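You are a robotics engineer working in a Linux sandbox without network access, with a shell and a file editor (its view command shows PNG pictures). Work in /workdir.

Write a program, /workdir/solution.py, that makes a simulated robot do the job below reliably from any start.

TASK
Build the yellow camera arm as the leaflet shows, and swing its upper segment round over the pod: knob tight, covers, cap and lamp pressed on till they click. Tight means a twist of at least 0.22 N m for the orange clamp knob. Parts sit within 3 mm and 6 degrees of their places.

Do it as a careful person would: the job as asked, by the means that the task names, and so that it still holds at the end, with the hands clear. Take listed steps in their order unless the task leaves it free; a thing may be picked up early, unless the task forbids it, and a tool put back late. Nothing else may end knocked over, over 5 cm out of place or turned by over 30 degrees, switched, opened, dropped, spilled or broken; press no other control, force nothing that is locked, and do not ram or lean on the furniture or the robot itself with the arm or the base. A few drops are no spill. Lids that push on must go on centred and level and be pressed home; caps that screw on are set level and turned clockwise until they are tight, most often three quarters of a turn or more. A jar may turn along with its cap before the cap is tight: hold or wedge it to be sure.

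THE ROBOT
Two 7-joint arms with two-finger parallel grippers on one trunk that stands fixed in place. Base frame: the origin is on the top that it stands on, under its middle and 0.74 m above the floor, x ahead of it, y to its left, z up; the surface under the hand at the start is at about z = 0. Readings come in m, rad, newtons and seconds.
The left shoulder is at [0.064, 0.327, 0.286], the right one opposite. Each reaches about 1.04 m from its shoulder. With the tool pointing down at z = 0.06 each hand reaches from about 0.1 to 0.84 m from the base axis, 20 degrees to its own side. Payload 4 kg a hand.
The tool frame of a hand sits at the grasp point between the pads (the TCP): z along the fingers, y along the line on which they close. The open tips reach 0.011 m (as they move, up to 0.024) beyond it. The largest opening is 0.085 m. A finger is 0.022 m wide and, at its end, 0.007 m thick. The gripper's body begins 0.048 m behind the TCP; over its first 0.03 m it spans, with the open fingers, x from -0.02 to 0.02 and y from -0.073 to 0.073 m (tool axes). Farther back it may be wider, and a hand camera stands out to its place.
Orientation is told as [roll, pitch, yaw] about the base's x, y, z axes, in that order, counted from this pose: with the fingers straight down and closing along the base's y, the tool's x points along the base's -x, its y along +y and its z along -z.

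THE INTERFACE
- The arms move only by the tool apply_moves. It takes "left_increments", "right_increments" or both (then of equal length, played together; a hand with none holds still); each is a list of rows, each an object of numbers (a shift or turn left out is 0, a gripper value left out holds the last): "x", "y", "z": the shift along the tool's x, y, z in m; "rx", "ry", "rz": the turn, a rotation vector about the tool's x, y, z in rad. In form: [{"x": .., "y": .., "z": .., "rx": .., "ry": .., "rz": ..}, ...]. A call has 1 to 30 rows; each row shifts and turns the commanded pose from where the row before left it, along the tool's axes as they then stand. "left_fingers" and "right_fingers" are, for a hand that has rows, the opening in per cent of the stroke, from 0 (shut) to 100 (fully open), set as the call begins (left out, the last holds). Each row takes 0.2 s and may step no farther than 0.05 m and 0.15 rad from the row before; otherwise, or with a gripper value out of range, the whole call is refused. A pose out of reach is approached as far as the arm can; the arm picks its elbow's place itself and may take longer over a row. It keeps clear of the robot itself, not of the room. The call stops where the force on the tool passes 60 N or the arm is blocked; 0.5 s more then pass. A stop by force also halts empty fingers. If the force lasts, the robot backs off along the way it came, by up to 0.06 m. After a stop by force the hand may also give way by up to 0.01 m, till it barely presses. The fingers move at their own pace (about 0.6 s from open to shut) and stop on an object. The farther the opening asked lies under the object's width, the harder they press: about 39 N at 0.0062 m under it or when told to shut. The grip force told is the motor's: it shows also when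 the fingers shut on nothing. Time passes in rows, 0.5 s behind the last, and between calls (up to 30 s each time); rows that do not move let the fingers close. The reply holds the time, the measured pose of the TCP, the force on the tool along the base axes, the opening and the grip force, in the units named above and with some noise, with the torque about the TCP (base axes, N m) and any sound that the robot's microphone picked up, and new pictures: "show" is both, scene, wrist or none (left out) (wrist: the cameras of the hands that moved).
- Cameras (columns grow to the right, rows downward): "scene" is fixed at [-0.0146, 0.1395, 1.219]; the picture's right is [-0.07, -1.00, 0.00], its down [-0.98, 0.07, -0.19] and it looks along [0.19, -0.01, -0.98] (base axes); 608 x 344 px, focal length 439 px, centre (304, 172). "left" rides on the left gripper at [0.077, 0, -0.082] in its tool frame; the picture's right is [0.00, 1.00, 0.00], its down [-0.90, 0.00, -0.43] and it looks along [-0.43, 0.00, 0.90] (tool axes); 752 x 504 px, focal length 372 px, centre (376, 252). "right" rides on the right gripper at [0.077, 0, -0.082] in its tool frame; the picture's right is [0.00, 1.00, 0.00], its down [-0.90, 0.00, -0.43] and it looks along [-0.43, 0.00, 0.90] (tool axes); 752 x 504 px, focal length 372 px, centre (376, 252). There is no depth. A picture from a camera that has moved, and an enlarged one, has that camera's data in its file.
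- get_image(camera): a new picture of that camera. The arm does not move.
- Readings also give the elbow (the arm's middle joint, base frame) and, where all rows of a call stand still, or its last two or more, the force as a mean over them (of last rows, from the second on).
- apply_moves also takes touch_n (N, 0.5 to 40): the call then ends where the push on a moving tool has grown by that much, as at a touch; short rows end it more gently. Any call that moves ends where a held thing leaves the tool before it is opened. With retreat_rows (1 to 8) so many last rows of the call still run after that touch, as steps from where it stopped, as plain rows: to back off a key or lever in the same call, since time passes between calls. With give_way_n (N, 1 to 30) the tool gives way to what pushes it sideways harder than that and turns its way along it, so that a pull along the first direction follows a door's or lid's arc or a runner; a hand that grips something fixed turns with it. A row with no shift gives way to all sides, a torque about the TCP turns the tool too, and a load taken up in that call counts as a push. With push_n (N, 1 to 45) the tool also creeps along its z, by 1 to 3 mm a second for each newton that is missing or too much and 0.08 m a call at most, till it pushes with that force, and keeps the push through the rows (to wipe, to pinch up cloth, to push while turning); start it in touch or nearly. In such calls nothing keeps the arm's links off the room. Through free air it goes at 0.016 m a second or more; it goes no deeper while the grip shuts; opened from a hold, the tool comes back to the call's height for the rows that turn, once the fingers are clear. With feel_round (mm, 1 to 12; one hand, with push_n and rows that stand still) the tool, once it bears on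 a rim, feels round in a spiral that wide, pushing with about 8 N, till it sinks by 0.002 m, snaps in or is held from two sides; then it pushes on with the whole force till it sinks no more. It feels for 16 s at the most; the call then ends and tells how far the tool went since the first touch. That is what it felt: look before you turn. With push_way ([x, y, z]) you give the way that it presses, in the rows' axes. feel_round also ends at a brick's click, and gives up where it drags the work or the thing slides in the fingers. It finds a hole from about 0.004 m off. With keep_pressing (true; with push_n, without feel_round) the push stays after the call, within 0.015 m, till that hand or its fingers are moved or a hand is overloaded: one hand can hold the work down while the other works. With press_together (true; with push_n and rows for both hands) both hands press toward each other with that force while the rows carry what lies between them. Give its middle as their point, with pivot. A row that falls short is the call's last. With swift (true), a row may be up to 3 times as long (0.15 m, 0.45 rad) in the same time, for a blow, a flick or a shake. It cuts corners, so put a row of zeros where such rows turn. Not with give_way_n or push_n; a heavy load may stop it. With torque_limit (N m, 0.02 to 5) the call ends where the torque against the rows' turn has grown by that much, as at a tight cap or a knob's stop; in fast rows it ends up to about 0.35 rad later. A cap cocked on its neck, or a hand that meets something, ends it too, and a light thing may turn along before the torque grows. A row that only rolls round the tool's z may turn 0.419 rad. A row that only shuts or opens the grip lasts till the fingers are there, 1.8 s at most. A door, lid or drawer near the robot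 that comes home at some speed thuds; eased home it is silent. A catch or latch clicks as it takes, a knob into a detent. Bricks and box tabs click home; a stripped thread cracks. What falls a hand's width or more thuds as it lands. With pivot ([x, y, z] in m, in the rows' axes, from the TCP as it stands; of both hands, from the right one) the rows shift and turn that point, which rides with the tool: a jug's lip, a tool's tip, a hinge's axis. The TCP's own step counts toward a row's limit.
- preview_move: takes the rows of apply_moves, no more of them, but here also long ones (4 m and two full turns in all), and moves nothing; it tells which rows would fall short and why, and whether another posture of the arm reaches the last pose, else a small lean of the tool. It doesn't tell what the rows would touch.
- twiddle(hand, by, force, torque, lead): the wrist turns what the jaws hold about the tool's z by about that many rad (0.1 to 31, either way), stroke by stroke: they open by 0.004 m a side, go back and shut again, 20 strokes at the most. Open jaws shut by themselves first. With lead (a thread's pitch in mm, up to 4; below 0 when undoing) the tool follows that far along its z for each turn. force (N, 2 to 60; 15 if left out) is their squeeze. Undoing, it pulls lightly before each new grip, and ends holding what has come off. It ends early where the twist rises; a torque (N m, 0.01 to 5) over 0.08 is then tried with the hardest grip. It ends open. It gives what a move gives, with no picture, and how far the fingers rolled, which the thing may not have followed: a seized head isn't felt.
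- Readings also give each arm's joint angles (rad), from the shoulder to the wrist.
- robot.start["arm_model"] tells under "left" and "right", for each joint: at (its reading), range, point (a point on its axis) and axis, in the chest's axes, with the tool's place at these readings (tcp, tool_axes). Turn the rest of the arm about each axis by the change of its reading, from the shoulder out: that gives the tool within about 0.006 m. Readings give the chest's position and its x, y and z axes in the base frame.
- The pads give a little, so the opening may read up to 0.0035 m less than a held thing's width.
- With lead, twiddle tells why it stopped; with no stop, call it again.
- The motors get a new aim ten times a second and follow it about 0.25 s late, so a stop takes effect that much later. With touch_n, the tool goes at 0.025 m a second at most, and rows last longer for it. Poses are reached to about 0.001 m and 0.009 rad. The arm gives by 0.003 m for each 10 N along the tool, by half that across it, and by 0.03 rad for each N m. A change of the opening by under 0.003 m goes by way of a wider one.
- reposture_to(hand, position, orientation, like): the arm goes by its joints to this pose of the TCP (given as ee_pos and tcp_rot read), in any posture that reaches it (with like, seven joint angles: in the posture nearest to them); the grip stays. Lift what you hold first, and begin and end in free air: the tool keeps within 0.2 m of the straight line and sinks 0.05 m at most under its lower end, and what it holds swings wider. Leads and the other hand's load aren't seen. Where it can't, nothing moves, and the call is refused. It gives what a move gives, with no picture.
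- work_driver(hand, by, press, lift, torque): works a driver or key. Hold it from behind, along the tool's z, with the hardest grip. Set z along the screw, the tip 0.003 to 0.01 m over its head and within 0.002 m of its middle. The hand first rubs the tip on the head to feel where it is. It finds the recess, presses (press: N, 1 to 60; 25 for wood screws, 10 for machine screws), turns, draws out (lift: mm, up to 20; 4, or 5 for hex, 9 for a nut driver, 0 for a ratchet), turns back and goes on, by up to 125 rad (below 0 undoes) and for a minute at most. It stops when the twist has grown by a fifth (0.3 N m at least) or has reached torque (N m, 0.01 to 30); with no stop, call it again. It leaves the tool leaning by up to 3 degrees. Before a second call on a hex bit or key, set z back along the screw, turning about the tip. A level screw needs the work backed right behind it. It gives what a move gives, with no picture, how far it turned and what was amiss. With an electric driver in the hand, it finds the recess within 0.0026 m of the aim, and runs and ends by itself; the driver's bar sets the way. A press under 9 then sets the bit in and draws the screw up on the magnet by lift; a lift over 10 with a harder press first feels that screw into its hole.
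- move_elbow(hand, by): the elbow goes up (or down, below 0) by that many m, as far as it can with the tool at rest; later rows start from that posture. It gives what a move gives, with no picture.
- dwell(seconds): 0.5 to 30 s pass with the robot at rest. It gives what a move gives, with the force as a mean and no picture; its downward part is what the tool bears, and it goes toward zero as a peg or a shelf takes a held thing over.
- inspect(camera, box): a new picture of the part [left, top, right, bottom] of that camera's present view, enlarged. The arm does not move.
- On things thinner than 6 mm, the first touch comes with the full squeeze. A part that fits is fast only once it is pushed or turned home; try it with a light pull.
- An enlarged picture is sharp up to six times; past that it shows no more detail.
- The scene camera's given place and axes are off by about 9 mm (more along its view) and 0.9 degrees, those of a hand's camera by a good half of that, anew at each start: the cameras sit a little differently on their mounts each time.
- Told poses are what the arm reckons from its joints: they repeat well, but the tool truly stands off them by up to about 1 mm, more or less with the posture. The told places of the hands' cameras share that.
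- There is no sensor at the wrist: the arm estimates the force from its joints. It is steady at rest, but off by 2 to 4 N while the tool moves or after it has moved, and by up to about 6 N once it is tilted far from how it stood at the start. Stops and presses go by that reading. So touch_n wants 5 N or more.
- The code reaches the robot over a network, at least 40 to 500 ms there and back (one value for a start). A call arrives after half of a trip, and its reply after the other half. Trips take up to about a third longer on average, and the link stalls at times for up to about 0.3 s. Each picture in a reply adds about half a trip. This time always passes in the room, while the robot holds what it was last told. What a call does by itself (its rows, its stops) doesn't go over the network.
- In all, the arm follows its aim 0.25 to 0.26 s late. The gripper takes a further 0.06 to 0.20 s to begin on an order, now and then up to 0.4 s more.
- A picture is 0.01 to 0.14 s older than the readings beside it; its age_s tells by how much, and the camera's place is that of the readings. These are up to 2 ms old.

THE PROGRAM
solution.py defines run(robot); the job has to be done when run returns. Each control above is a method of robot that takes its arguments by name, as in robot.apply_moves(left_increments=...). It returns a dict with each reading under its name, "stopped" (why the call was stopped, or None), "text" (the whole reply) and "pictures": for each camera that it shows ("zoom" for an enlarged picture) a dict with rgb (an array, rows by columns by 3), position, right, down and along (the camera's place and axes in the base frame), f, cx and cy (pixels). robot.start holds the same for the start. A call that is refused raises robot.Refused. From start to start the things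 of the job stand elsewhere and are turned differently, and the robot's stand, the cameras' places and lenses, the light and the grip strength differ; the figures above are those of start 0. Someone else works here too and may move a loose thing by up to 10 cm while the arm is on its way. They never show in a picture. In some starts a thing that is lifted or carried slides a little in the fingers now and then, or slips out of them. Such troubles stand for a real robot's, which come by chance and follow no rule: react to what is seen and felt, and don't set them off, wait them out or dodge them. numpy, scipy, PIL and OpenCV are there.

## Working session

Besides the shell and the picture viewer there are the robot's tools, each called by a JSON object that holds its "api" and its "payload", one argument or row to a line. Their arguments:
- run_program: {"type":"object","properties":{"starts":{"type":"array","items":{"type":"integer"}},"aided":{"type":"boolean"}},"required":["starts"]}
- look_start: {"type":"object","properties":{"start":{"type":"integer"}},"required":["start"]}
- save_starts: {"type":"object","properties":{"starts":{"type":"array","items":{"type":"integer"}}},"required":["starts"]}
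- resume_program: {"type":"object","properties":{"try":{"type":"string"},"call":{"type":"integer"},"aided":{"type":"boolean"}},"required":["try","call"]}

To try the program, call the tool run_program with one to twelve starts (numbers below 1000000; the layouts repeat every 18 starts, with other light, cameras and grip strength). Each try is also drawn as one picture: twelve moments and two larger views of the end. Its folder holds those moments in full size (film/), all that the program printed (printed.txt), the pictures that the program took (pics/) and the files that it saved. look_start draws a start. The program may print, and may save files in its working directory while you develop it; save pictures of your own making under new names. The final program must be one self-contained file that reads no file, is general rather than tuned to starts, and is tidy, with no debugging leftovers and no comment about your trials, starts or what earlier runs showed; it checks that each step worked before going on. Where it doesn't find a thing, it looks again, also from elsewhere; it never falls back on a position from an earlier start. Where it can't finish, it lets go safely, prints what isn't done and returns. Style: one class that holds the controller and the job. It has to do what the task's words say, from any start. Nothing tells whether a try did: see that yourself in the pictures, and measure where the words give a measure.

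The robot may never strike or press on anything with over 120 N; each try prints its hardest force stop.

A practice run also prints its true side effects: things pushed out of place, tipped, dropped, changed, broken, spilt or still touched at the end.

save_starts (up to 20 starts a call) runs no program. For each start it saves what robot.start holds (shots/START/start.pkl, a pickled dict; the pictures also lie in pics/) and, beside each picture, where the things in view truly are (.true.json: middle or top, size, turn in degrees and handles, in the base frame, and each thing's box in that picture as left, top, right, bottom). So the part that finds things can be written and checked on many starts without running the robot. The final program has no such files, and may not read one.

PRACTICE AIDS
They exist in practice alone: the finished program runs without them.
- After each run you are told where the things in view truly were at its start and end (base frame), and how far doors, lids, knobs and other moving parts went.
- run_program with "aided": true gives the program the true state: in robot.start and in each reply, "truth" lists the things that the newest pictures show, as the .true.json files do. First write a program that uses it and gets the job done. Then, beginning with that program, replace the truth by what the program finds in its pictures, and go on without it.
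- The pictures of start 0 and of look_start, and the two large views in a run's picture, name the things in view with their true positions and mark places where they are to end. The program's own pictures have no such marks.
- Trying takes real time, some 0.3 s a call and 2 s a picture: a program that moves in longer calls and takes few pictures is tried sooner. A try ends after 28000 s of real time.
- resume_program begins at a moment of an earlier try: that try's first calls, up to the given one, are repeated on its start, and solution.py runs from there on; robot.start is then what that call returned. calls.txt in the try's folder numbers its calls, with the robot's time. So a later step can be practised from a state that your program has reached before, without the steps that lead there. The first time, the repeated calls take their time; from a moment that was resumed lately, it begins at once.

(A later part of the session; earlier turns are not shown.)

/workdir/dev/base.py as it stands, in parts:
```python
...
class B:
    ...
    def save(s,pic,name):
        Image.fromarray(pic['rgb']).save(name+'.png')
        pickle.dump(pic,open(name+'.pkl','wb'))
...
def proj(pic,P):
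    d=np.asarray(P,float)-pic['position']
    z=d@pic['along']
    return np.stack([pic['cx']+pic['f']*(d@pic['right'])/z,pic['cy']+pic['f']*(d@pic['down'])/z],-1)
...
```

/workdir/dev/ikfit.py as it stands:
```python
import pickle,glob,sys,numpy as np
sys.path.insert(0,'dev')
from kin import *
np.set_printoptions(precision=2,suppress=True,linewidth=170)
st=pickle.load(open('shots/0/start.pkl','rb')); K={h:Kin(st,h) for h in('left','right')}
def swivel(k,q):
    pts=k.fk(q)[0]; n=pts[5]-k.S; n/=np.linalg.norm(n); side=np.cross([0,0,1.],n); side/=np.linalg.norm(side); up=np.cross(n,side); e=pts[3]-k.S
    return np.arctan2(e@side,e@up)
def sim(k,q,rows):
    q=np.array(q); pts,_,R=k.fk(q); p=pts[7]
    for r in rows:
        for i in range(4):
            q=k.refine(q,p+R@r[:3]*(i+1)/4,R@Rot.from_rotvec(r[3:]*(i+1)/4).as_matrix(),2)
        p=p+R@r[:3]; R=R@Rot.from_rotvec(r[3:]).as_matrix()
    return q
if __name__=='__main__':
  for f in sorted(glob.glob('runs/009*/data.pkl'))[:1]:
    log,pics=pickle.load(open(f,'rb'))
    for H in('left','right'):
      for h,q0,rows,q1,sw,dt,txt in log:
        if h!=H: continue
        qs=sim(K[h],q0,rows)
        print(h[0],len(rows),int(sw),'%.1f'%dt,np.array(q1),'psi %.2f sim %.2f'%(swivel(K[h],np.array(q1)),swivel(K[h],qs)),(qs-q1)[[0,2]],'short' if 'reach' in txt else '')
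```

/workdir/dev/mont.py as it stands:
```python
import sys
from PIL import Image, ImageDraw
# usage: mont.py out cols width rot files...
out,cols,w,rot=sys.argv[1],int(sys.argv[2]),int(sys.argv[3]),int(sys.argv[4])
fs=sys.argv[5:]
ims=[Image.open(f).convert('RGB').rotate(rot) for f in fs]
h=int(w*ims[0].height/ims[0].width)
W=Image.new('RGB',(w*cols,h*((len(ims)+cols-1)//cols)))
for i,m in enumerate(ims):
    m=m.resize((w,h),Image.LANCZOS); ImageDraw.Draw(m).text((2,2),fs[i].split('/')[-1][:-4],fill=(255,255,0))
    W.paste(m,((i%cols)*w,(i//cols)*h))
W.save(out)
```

```bash
cd /workdir
python3 - <<'E'
import pickle
from PIL import Image
log,pics=pickle.load(open('runs/009_start7/data.pkl','rb'))
for i,p in enumerate(pics): Image.fromarray(p[1]['rgb']).save(f'dev/s{i}.png')
print(len(pics),[p[3] for p in pics[-4:]])
E
python3 dev/mont.py dev/t.png 3 620 0 dev/s{0,1,6,9,10,13}.png; rm dev/s?.png dev/s??.png
```

```text
14 [0.0851, 0.0851, 0.0252, 0.026]
```

View /workdir/dev/t.png

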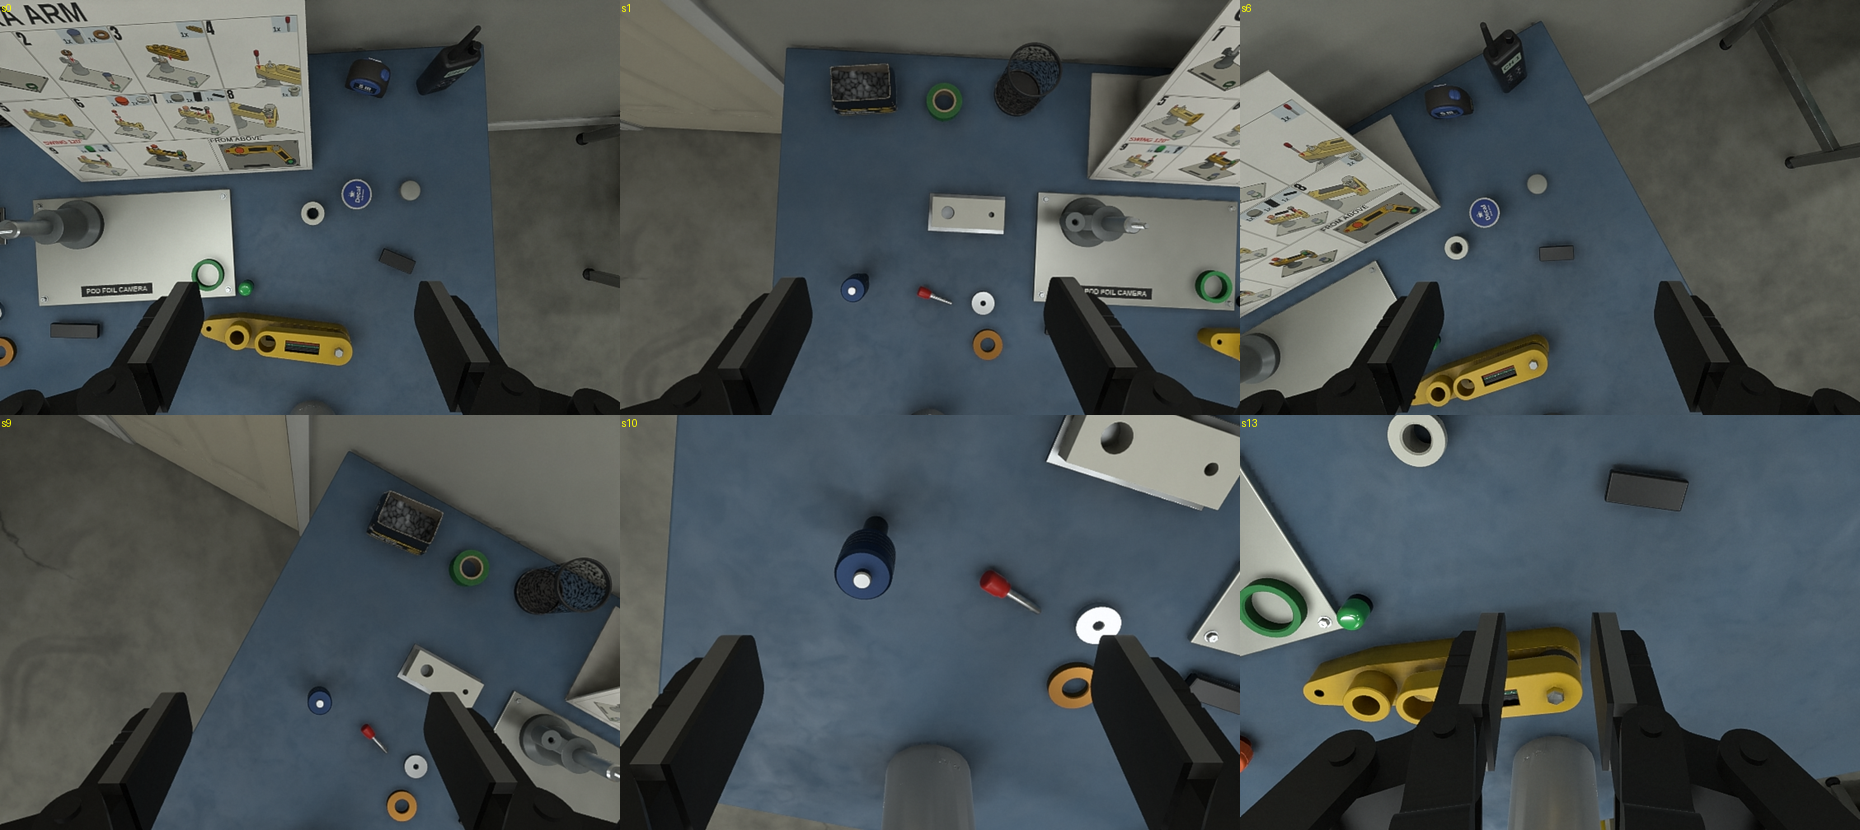

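```bash
cd /workdir; cat > dev/grid.py <<'E'
import pickle,numpy as np,cv2,sys
sys.path.insert(0,'dev')
from base import proj
def ortho(pic,O,ex,ez,xr,zr,res,step):
    xs=np.arange(xr[0],xr[1],res); zs=np.arange(zr[1],zr[0],-res)
    P=np.asarray(O)+xs[None,:,None]*np.asarray(ex)+zs[:,None,None]*np.asarray(ez)
    uv=(proj(pic,P)-0.5).astype(np.float32)
    im=cv2.remap(pic['rgb'],uv[...,0],uv[...,1],cv2.INTER_CUBIC)
    im=(255*(im/255.)**0.6).astype(np.uint8); ov=im.copy()
    for x in np.arange(np.ceil(xr[0]/step)*step,xr[1],step):
        u=int(round((x-xr[0])/res)); cv2.line(ov,(u,0),(u,im.shape[0]),(255,0,0),1); cv2.putText(im,'%d'%round(x*1000),(u+1,10),0,0.35,(255,255,0))
    for z in np.arange(np.ceil(zr[0]/step)*step,zr[1],step):
        v=int(round((zr[1]-z)/res)); cv2.line(ov,(0,v),(im.shape[1],v),(255,0,0),1); cv2.putText(im,'%d'%round(z*1000),(0,v-1),0,0.35,(255,255,0))
    return cv2.addWeighted(im,0.7,ov,0.3,0)
if __name__=='__main__':
    out=[ortho(pickle.load(open(f'runs/006_start0/{n}.pkl','rb')),[0.38,0.12,0.33],[1,0,0],[0,0,1],(-0.13,0.11),(-0.04,0.26),0.0004,0.02) for n in('grip_a','grip_b')]
    cv2.imwrite('dev/t.png',np.hstack(out)[...,::-1])
E
python3 dev/grid.py
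```

```text
(no output)
```

View /workdir/dev/t.png

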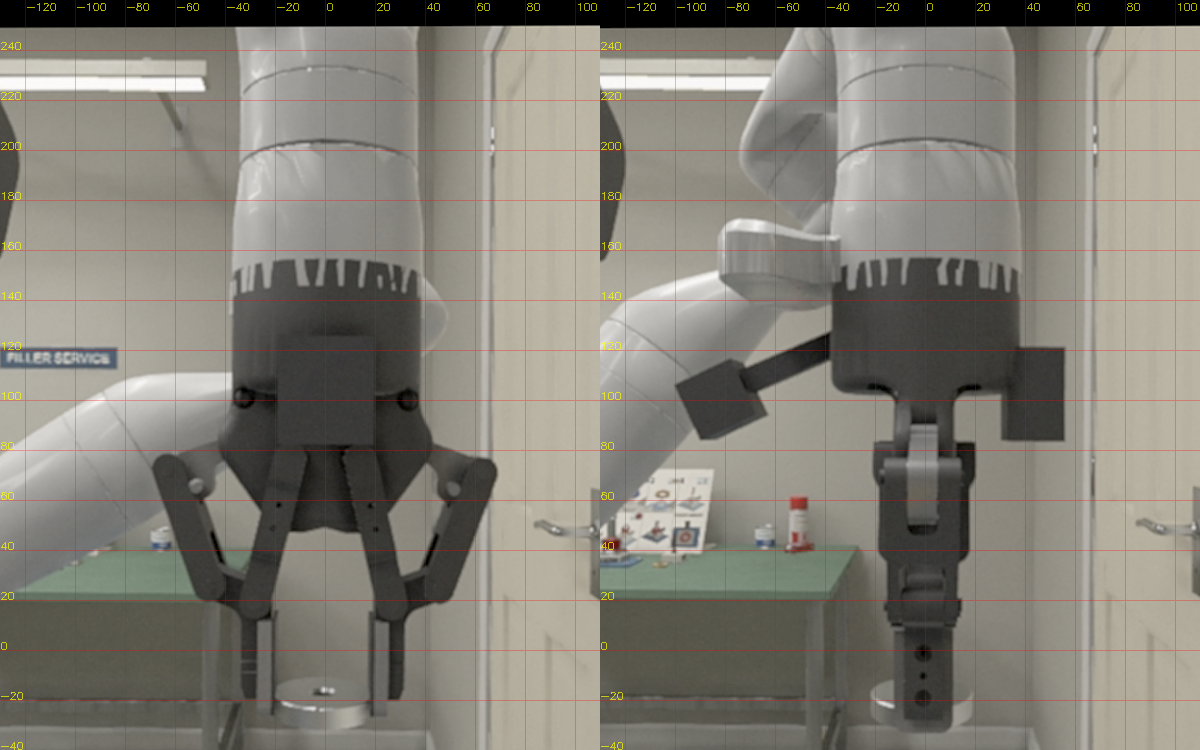

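```bash
cd /workdir && ls && cat dev/base.py && cat dev/kin.py && cat dev/ikfit.py | head -80
```

```text
dev
pics
runs
shots
solution.py
start0
import numpy as np, pickle
from scipy.spatial.transform import Rotation as Rot
from PIL import Image
R0=np.diag([-1.,1.,-1.])
def Rof(rpy): return Rot.from_euler('xyz',rpy).as_matrix()@R0
class B:
    def __init__(s,robot):
        s.r=robot; s.last=robot.start
    def pose(s,h): return np.array(s.last[h+'_ee_pos']),Rof(s.last[h+'_tcp_rot'])
    def rows(s,p,R,p1,R1,step=0.045,ast=0.14):
        rv=Rot.from_matrix(R.T@R1).as_rotvec()
        n=int(max(1,np.ceil(np.linalg.norm(p1-p)/step),np.ceil(np.linalg.norm(rv)/ast)))
        out=[];dR=Rot.from_rotvec(rv/n).as_matrix()
        for i in range(n):
            d=R.T@(p1-p)/n
            out.append(dict(zip(['x','y','z','rx','ry','rz'],map(float,[*d,*(rv/n)]))))
            R=R@dR
        return out
    def go(s,h,p1,rpy,fingers=None,step=0.045,**k):
        p,R=s.pose(h)
        R1=Rof(rpy) if np.ndim(rpy)==1 else rpy
        rows=s.rows(p,R,np.array(p1,float),R1,step)
        while rows:
            a={h+'_increments':rows[:30]}
            if fingers is not None: a[h+'_fingers']=fingers
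            s.last=s.r.apply_moves(**a,**k); rows=rows[30:]
            if s.last['stopped']: print('stopped',s.last['stopped']); break
        return s.last
    def save(s,pic,name):
        Image.fromarray(pic['rgb']).save(name+'.png')
        pickle.dump(pic,open(name+'.pkl','wb'))
CAM=np.array([0.077,0,-0.082])
def proj(pic,P):
    d=np.asarray(P,float)-pic['position']
    z=d@pic['along']
    return np.stack([pic['cx']+pic['f']*(d@pic['right'])/z,pic['cy']+pic['f']*(d@pic['down'])/z],-1)
def zoom(b,h,pic,P,half,name):
    u,v=proj(pic,P); d=(np.asarray(P)-pic['position'])@pic['along']
    hh=max(42,half*pic['f']/d); w=hh*752/504
    u=np.clip(u,w,752-w); v=np.clip(v,hh,504-hh)
    z=b.r.inspect(camera=h,box=[int(u-w),int(v-hh),int(u+w),int(v+hh)])
    b.save(z['pictures']['zoom'],name)
    return z['pictures']['zoom']
ALONG=np.array([-0.43,0,0.903]); ALONG/=np.linalg.norm(ALONG)
TILT=np.arcsin(0.43/np.hypot(0.43,0.903))
def view(b,h,P,dist,yaw,elev,name=None,half=0.04,off=0.0):
    # camera looks at P from dist, looking along heading yaw, elev below horizontal
    R=Rot.from_euler('z',yaw).as_matrix()@Rof([0,-(np.pi/2-elev-TILT),0])
    a=Rot.from_euler('z',yaw).as_matrix()@np.array([np.cos(elev+off),0,-np.sin(elev+off)])
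    p=np.asarray(P)-dist*a-R@CAM
    r=b.go(h,p,R,show='wrist')
    pic=r['pictures'][h]
    if name:
        b.save(pic,name+'_w'); zoom(b,h,pic,P,half,name)
    return pic
import numpy as np
from scipy.spatial.transform import Rotation as Rot
def rz(a):
    a=np.asarray(a,float); c,s=np.cos(a),np.sin(a); o=np.zeros_like(a)
    return np.stack([c,-s,o,s,c,o,o,o,o+1],-1).reshape(a.shape+(3,3))
def ry(a):
    a=np.asarray(a,float); c,s=np.cos(a),np.sin(a); o=np.zeros_like(a)
    return np.stack([c,o,s,o,o+1,o,-s,o,c],-1).reshape(a.shape+(3,3))
def wrap(a): return (a+np.pi)%(2*np.pi)-np.pi
class Kin:
    def __init__(s,start,h):
        m=start['arm_model'][h]
        P=np.array(m['point']);A=np.array(m['axis']);A/=np.linalg.norm(A,axis=1)[:,None]
        tcp=np.array(m['tcp']);R=np.array(m['tool_axes']).T
        for i in range(6,-1,-1):
            M=Rot.from_rotvec(-A[i]*m['at'][i]).as_matrix()
            P[i+1:]=(P[i+1:]-P[i])@M.T+P[i];A[i+1:]=A[i+1:]@M.T;tcp=M@(tcp-P[i])+P[i];R=M@R
        c=np.array(start['chest position'])
        s.P=np.vstack([P,tcp])+c; s.sign=np.sign(A[:,1]+A[:,2]); s.Rt=np.round(R); s.lim=np.array(m['range'])
        s.S=np.array([*s.P[0,:2],s.P[1,2]]); s.L=np.diff(s.P[[1,3,5,7],2])
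    def fk(s,q):
        t=np.asarray(q)*s.sign; R=np.broadcast_to(np.eye(3),t.shape[:-1]+(3,3)); p=np.broadcast_to(s.P[0],t.shape[:-1]+(3,))
        pts=[p];ax=[]
        for i in range(7):
            ax.append(R[...,1 if i%2 else 2]*s.sign[i])
            R=R@(ry if i%2 else rz)(t[...,i]); p=p+R@(s.P[i+1]-s.P[i]); pts.append(p)
        return np.stack(pts,-2),np.stack(ax,-2),R@s.Rt
    def refine(s,q,p,R,n=3):
        for _ in range(n):
            pts,ax,Rq=s.fk(q)
            J=np.concatenate([np.cross(ax,pts[...,7:,:]-pts[...,:7,:]),ax],-1)
            E=R@np.swapaxes(Rq,-1,-2)
            e=np.concatenate([p-pts[...,7,:],0.5*np.stack([E[...,2,1]-E[...,1,2],E[...,0,2]-E[...,2,0],E[...,1,0]-E[...,0,1]],-1)],-1)
            q=q+(J@np.linalg.solve(np.swapaxes(J,-1,-2)@J+1e-5*np.eye(6),e[...,None]))[...,0]
        return q
    def ik(s,p,R,psi,flip=False):
        W=p-s.L[2]*R[...,2]; d=W-s.S; D=np.linalg.norm(d,axis=-1); n=d/D[...,None]
        a=(D*D+s.L[0]**2-s.L[1]**2)/(2*D); r2=s.L[0]**2-a*a; ok=r2>0; r=np.sqrt(np.maximum(r2,1e-6))
        side=np.cross([0,0,1.],n); side/=np.linalg.norm(side,axis=-1,keepdims=True)+1e-9; up=np.cross(n,side)
        psi=np.asarray(psi,float)
        u=(a[...,None]*n+r[...,None]*(np.cos(psi)[...,None]*up+np.sin(psi)[...,None]*side))/s.L[0]
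        f=(d-u*s.L[0])/s.L[1]
        t1=np.arctan2(u[...,1],u[...,0]); t2=np.arccos(np.clip(u[...,2],-1,1))
        back=np.sum(u[...,:2]*d[...,:2],-1)<0; t1=np.where(back,wrap(t1+np.pi),t1); t2=np.where(back,-t2,t2)
        M=rz(t1)@ry(t2); g=np.einsum('...ji,...j->...i',M,f)
        t3=np.arctan2(g[...,1],g[...,0]); t4=np.arccos(np.clip(g[...,2],-1,1))
        N=np.swapaxes(M@rz(t3)@ry(t4),-1,-2)@R@s.Rt.T
        t5=np.arctan2(N[...,1,2],N[...,0,2]); t6=np.arccos(np.clip(N[...,2,2],-1,1)); t7=np.arctan2(N[...,2,1],-N[...,2,0])
        q=np.stack([t1,t2,t3,t4,t5,t6,t7],-1)*s.sign
        return s.refine(q,p,R),ok
import pickle,glob,sys,numpy as np
sys.path.insert(0,'dev')
from kin import *
np.set_printoptions(precision=2,suppress=True,linewidth=170)
st=pickle.load(open('shots/0/start.pkl','rb')); K={h:Kin(st,h) for h in('left','right')}
def swivel(k,q):
    pts=k.fk(q)[0]; n=pts[5]-k.S; n/=np.linalg.norm(n); side=np.cross([0,0,1.],n); side/=np.linalg.norm(side); up=np.cross(n,side); e=pts[3]-k.S
    return np.arctan2(e@side,e@up)
def sim(k,q,rows):
    q=np.array(q); pts,_,R=k.fk(q); p=pts[7]
    for r in rows:
        for i in range(4):
            q=k.refine(q,p+R@r[:3]*(i+1)/4,R@Rot.from_rotvec(r[3:]*(i+1)/4).as_matrix(),2)
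        p=p+R@r[:3]; R=R@Rot.from_rotvec(r[3:]).as_matrix()
    return q
if __name__=='__main__':
  for f in sorted(glob.glob('runs/009*/data.pkl'))[:1]:
    log,pics=pickle.load(open(f,'rb'))
    for H in('left','right'):
      for h,q0,rows,q1,sw,dt,txt in log:
        if h!=H: continue
        qs=sim(K[h],q0,rows)
        print(h[0],len(rows),int(sw),'%.1f'%dt,np.array(q1),'psi %.2f sim %.2f'%(swivel(K[h],np.array(q1)),swivel(K[h],qs)),(qs-q1)[[0,2]],'short' if 'reach' in txt else '')
```

View /workdir/start0/pics/000_scene.png

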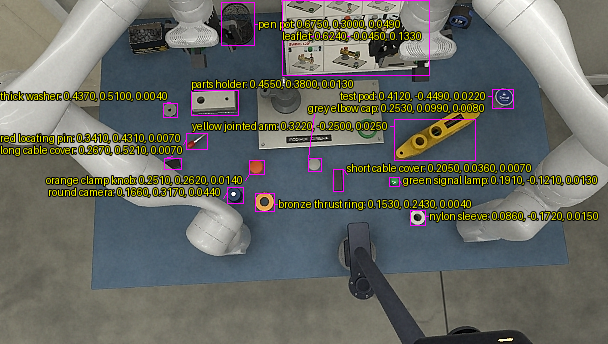

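View /workdir/start0/pics/000_right.png

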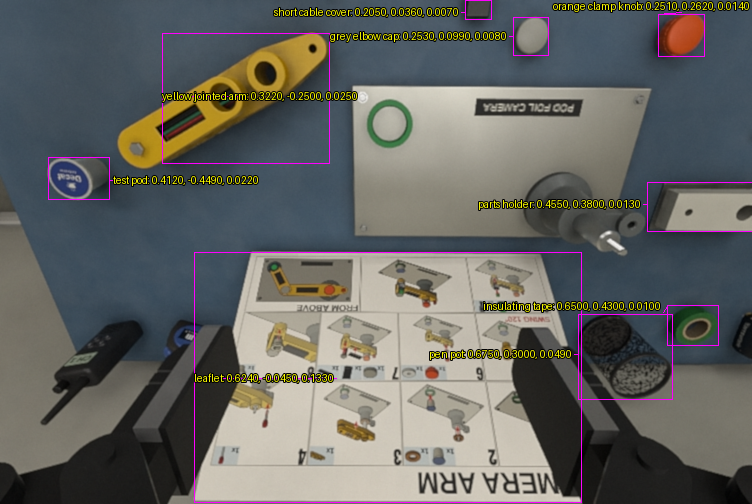

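View /workdir/start0/pics/000_left.png

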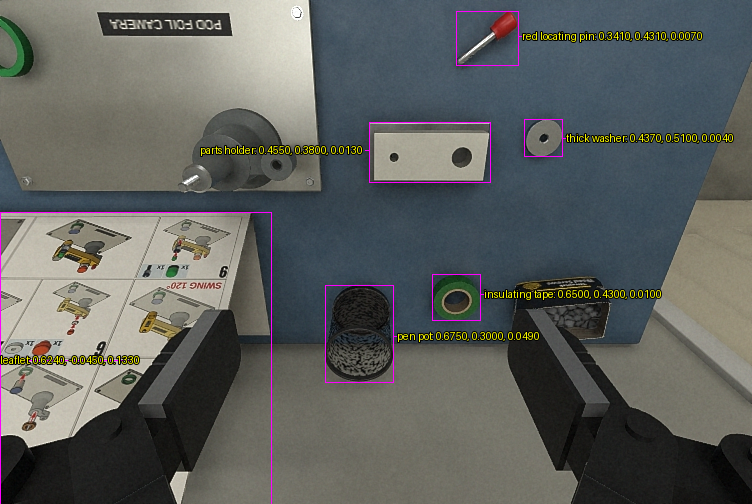

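```bash
cd /workdir && ls runs runs/005_start0 runs/006_start0 | head -150 && cat dev/mont.py dev/grid.py && cat shots/0/pics/000_scene.true.json | head -c 3000
```

```text
runs:
002_start1
003_start0
004_start0
005_start0
006_start0
007_start0
008_start0
008_start14
008_start5
008_start9
009_start0
009_start7

runs/005_start0:
arm_top.pkl
arm_top.png
arm_top2.pkl
arm_top2.png
arm_top2_w.pkl
arm_top2_w.png
arm_top_w.pkl
arm_top_w.png
calls.txt
cam_top.pkl
cam_top.png
cam_top_w.pkl
cam_top_w.png
cap_top.pkl
cap_top.png
cap_top_w.pkl
cap_top_w.png
film
film.png
holder_top.pkl
holder_top.png
holder_top_w.pkl
holder_top_w.png
knob_top.pkl
knob_top.png
knob_top_w.pkl
knob_top_w.png
lamp_top.pkl
lamp_top.png
lamp_top_w.pkl
lamp_top_w.png
long_top.pkl
long_top.png
long_top_w.pkl
long_top_w.png
pics
pin_top.pkl
pin_top.png
pin_top_w.pkl
pin_top_w.png
plate.pkl
plate.png
plate_w.pkl
plate_w.png
pod_top.pkl
pod_top.png
pod_top_w.pkl
pod_top_w.png
post_side.pkl
post_side.png
post_side_w.pkl
post_side_w.png
post_top.pkl
post_top.png
post_top_w.pkl
post_top_w.png
printed.txt
ring_top.pkl
ring_top.png
ring_top_w.pkl
ring_top_w.png
seat_side.pkl
seat_side.png
seat_side_w.pkl
seat_side_w.png
seat_top.pkl
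seat_top.png
seat_top_w.pkl
seat_top_w.png
short_top.pkl
short_top.png
short_top_w.pkl
short_top_w.png
solution.py
washer_top.pkl
washer_top.png
washer_top_w.pkl
washer_top_w.png

runs/006_start0:
arm_hand.pkl
arm_hand.png
arm_side.pkl
arm_side.png
arm_side_w.pkl
arm_side_w.png
arm_under.pkl
arm_under.png
arm_under_w.pkl
arm_under_w.png
calls.txt
cam_hand.pkl
cam_hand.png
cam_side.pkl
cam_side.png
cam_side_w.pkl
cam_side_w.png
cam_under.pkl
cam_under.png
cam_under_w.pkl
cam_under_w.png
cap_hand.pkl
cap_hand.png
cap_side.pkl
cap_side.png
cap_side_w.pkl
cap_side_w.png
cap_under.pkl
cap_under.png
cap_under_w.pkl
cap_under_w.png
film
film.png
grip_a.pkl
grip_a.png
grip_a_w.pkl
grip_a_w.png
grip_b.pkl
grip_b.png
grip_b_w.pkl
grip_b_w.png
knob_hand.pkl
knob_hand.png
knob_side.pkl
knob_side.png
knob_side_w.pkl
knob_side_w.png
knob_under.pkl
knob_under.png
knob_under_w.pkl
knob_under_w.png
lamp_hand.pkl
lamp_hand.png
lamp_side.pkl
lamp_side.png
import sys
from PIL import Image, ImageDraw
# usage: mont.py out cols width rot files...
out,cols,w,rot=sys.argv[1],int(sys.argv[2]),int(sys.argv[3]),int(sys.argv[4])
fs=sys.argv[5:]
ims=[Image.open(f).convert('RGB').rotate(rot) for f in fs]
h=int(w*ims[0].height/ims[0].width)
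W=Image.new('RGB',(w*cols,h*((len(ims)+cols-1)//cols)))
for i,m in enumerate(ims):
    m=m.resize((w,h),Image.LANCZOS); ImageDraw.Draw(m).text((2,2),fs[i].split('/')[-1][:-4],fill=(255,255,0))
    W.paste(m,((i%cols)*w,(i//cols)*h))
W.save(out)
import pickle,numpy as np,cv2,sys
sys.path.insert(0,'dev')
from base import proj
def ortho(pic,O,ex,ez,xr,zr,res,step):
    xs=np.arange(xr[0],xr[1],res); zs=np.arange(zr[1],zr[0],-res)
    P=np.asarray(O)+xs[None,:,None]*np.asarray(ex)+zs[:,None,None]*np.asarray(ez)
    uv=(proj(pic,P)-0.5).astype(np.float32)
    im=cv2.remap(pic['rgb'],uv[...,0],uv[...,1],cv2.INTER_CUBIC)
    im=(255*(im/255.)**0.6).astype(np.uint8); ov=im.copy()
    for x in np.arange(np.ceil(xr[0]/step)*step,xr[1],step):
        u=int(round((x-xr[0])/res)); cv2.line(ov,(u,0),(u,im.shape[0]),(255,0,0),1); cv2.putText(im,'%d'%round(x*1000),(u+1,10),0,0.35,(255,255,0))
    for z in np.arange(np.ceil(zr[0]/step)*step,zr[1],step):
        v=int(round((zr[1]-z)/res)); cv2.line(ov,(0,v),(im.shape[1],v),(255,0,0),1); cv2.putText(im,'%d'%round(z*1000),(0,v-1),0,0.35,(255,255,0))
    return cv2.addWeighted(im,0.7,ov,0.3,0)
if __name__=='__main__':
    out=[ortho(pickle.load(open(f'runs/006_start0/{n}.pkl','rb')),[0.38,0.12,0.33],[1,0,0],[0,0,1],(-0.13,0.11),(-0.04,0.26),0.0004,0.02) for n in('grip_a','grip_b')]
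    cv2.imwrite('dev/t.png',np.hstack(out)[...,::-1])
{"time_s": 0.0, "things": [{"name": "bronze thrust ring", "centre": [0.153, 0.243, 0.004], "size": [0.05, 0.05, 0.008], "yaw": 167.0, "tilt": 0, "foot_top_z": [0.0, 0.008], "box": [255, 193, 274, 211]}, {"name": "yellow jointed arm", "centre": [0.322, -0.25, 0.025], "size": [0.263, 0.051, 0.05], "yaw": -63.0, "tilt": 0, "foot_top_z": [0.0, 0.05], "box": [394, 119, 475, 160]}, {"name": "red locating pin", "centre": [0.341, 0.431, 0.007], "size": [0.018, 0.018, 0.064], "yaw": -141.0, "tilt": 84, "foot_top_z": [-0.006, 0.021], "box": [186, 133, 207, 149]}, {"name": "test pod", "centre": [0.412, -0.449, 0.022], "size": [0.05, 0.05, 0.045], "yaw": -97.0, "tilt": 0, "foot_top_z": [0.0, 0.045], "box": [492, 89, 513, 108]}, {"name": "thick washer", "centre": [0.437, 0.51, 0.004], "size": [0.037, 0.037, 0.008], "yaw": -132.0, "tilt": 0, "foot_top_z": [0.0, 0.008], "box": [163, 103, 177, 117]}, {"name": "nylon sleeve", "centre": [0.086, -0.172, 0.015], "size": [0.039, 0.039, 0.03], "yaw": 97.0, "tilt": 0, "foot_top_z": [0.0, 0.03], "box": [410, 210, 425, 225]}, {"name": "round camera", "centre": [0.166, 0.317, 0.044], "size": [0.038, 0.038, 0.088], "yaw": 138.0, "tilt": 0, "foot_top_z": [0.0, 0.088], "box": [227, 187, 243, 203]}, {"name": "orange clamp knob", "centre": [0.251, 0.262, 0.014], "size": [0.039, 0.039, 0.027], "yaw": 94.0, "tilt": 0, "foot_top_z": [0.0, 0.027], "box": [249, 160, 264, 174]}, {"name": "long cable cover", "centre": [0.267, 0.521, 0.007], "size": [0.086, 0.026, 0.013], "yaw": -76.0, "tilt": 0, "foot_top_z": [0.0, 0.013], "box": [164, 158, 181, 169]}, {"name": "short cable cover", "centre": [0.205, 0.036, 0.007], "size": [0.062, 0.026, 0.013], "yaw": -1.0, "tilt": 0, "foot_top_z": [0.0, 0.013], "box": [333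, 169, 343, 191]}, {"name": "grey elbow cap", "centre": [0.253, 0.099, 0.008], "size": [0.036, 0.036, 0.015], "yaw": -119.0, "tilt": 0, "foot_top_z": [0.0, 0.015], "box": [308, 158, 321, 171]}, {"name": "green signal lamp", "centre": [0.191, -0.121, 0.013], "size": [0.024, 0.024, 0.026], "yaw": 177.0, "tilt": 0, "foot_top_z": [0.0, 0.026], "box": [389, 177, 399, 186]}, {"name": "parts holder", "centre": [0.455, 0.38, 0.013], "size": [0.136, 0.068, 0.026], "yaw": -90.0, "tilt": 0, "foot_top_z": [0.0, 0.026], "box": [191, 90, 238, 115]}, {"name": "pen pot", "centre": [0.675, 0.3, 0.049], "size": [0.08, 0.08, 0.098], "yaw": -90.0, "tilt": 0, "foot_top_z": [0.0, 0.098], "box": [221, 2, 254, 45]}, {"name": "leaflet", "centre": [0.624, -0.045, 0.133], "size": [0.42, 0.193, 0.265], "yaw": -90.0, "tilt": 0, "foot_top_z": [0.0, 0.265], "box": [282, 0, 429, 75]}, {"name": "insulating tape", "centre": [0.65, 0.43, 0.01], "size": [0.062, 0.062, 0.019], "yaw": -90.0, "tilt": 0, "foot_top_z": [0.0, 0.019]}]}
```

```bash
cd /workdir && R=runs/005_start0; python3 dev/mont.py dev/t.png 4 400 0 $R/{post_top,post_side,seat_top,seat_side,arm_top,arm_top2,pin_top,pod_top,lamp_top,short_top,cap_top,washer_top,long_top,knob_top,cam_top,ring_top}.png; R=runs/006_start0; python3 dev/mont.py dev/t2.png 4 400 0 $R/{washer,pin,lamp,short,cap,arm}_{side,hand}.png; ls pics | head; ls $R | tail -60 | tr '\n' ' '
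```

```text
pod_hand.pkl pod_hand.png pod_side.pkl pod_side.png pod_side_w.pkl pod_side_w.png pod_under.pkl pod_under.png pod_under_w.pkl pod_under_w.png printed.txt ring_hand.pkl ring_hand.png ring_side.pkl ring_side.png ring_side_w.pkl ring_side_w.png ring_under.pkl ring_under.png ring_under_w.pkl ring_under_w.png short_hand.pkl short_hand.png short_side.pkl short_side.png short_side2.pkl short_side2.png short_side2_w.pkl short_side2_w.png short_side_w.pkl short_side_w.png short_under.pkl short_under.png short_under_w.pkl short_under_w.png sleeve_hand.pkl sleeve_hand.png sleeve_side.pkl sleeve_side.png sleeve_side_w.pkl sleeve_side_w.png sleeve_under.pkl sleeve_under.png sleeve_under_w.pkl sleeve_under_w.png solution.py washer_hand.pkl washer_hand.png washer_side.pkl washer_side.png washer_side2.pkl washer_side2.png washer_side2_w.pkl washer_side2_w.png washer_side_w.pkl washer_side_w.png washer_under.pkl washer_under.png washer_under_w.pkl washer_under_w.png 
```

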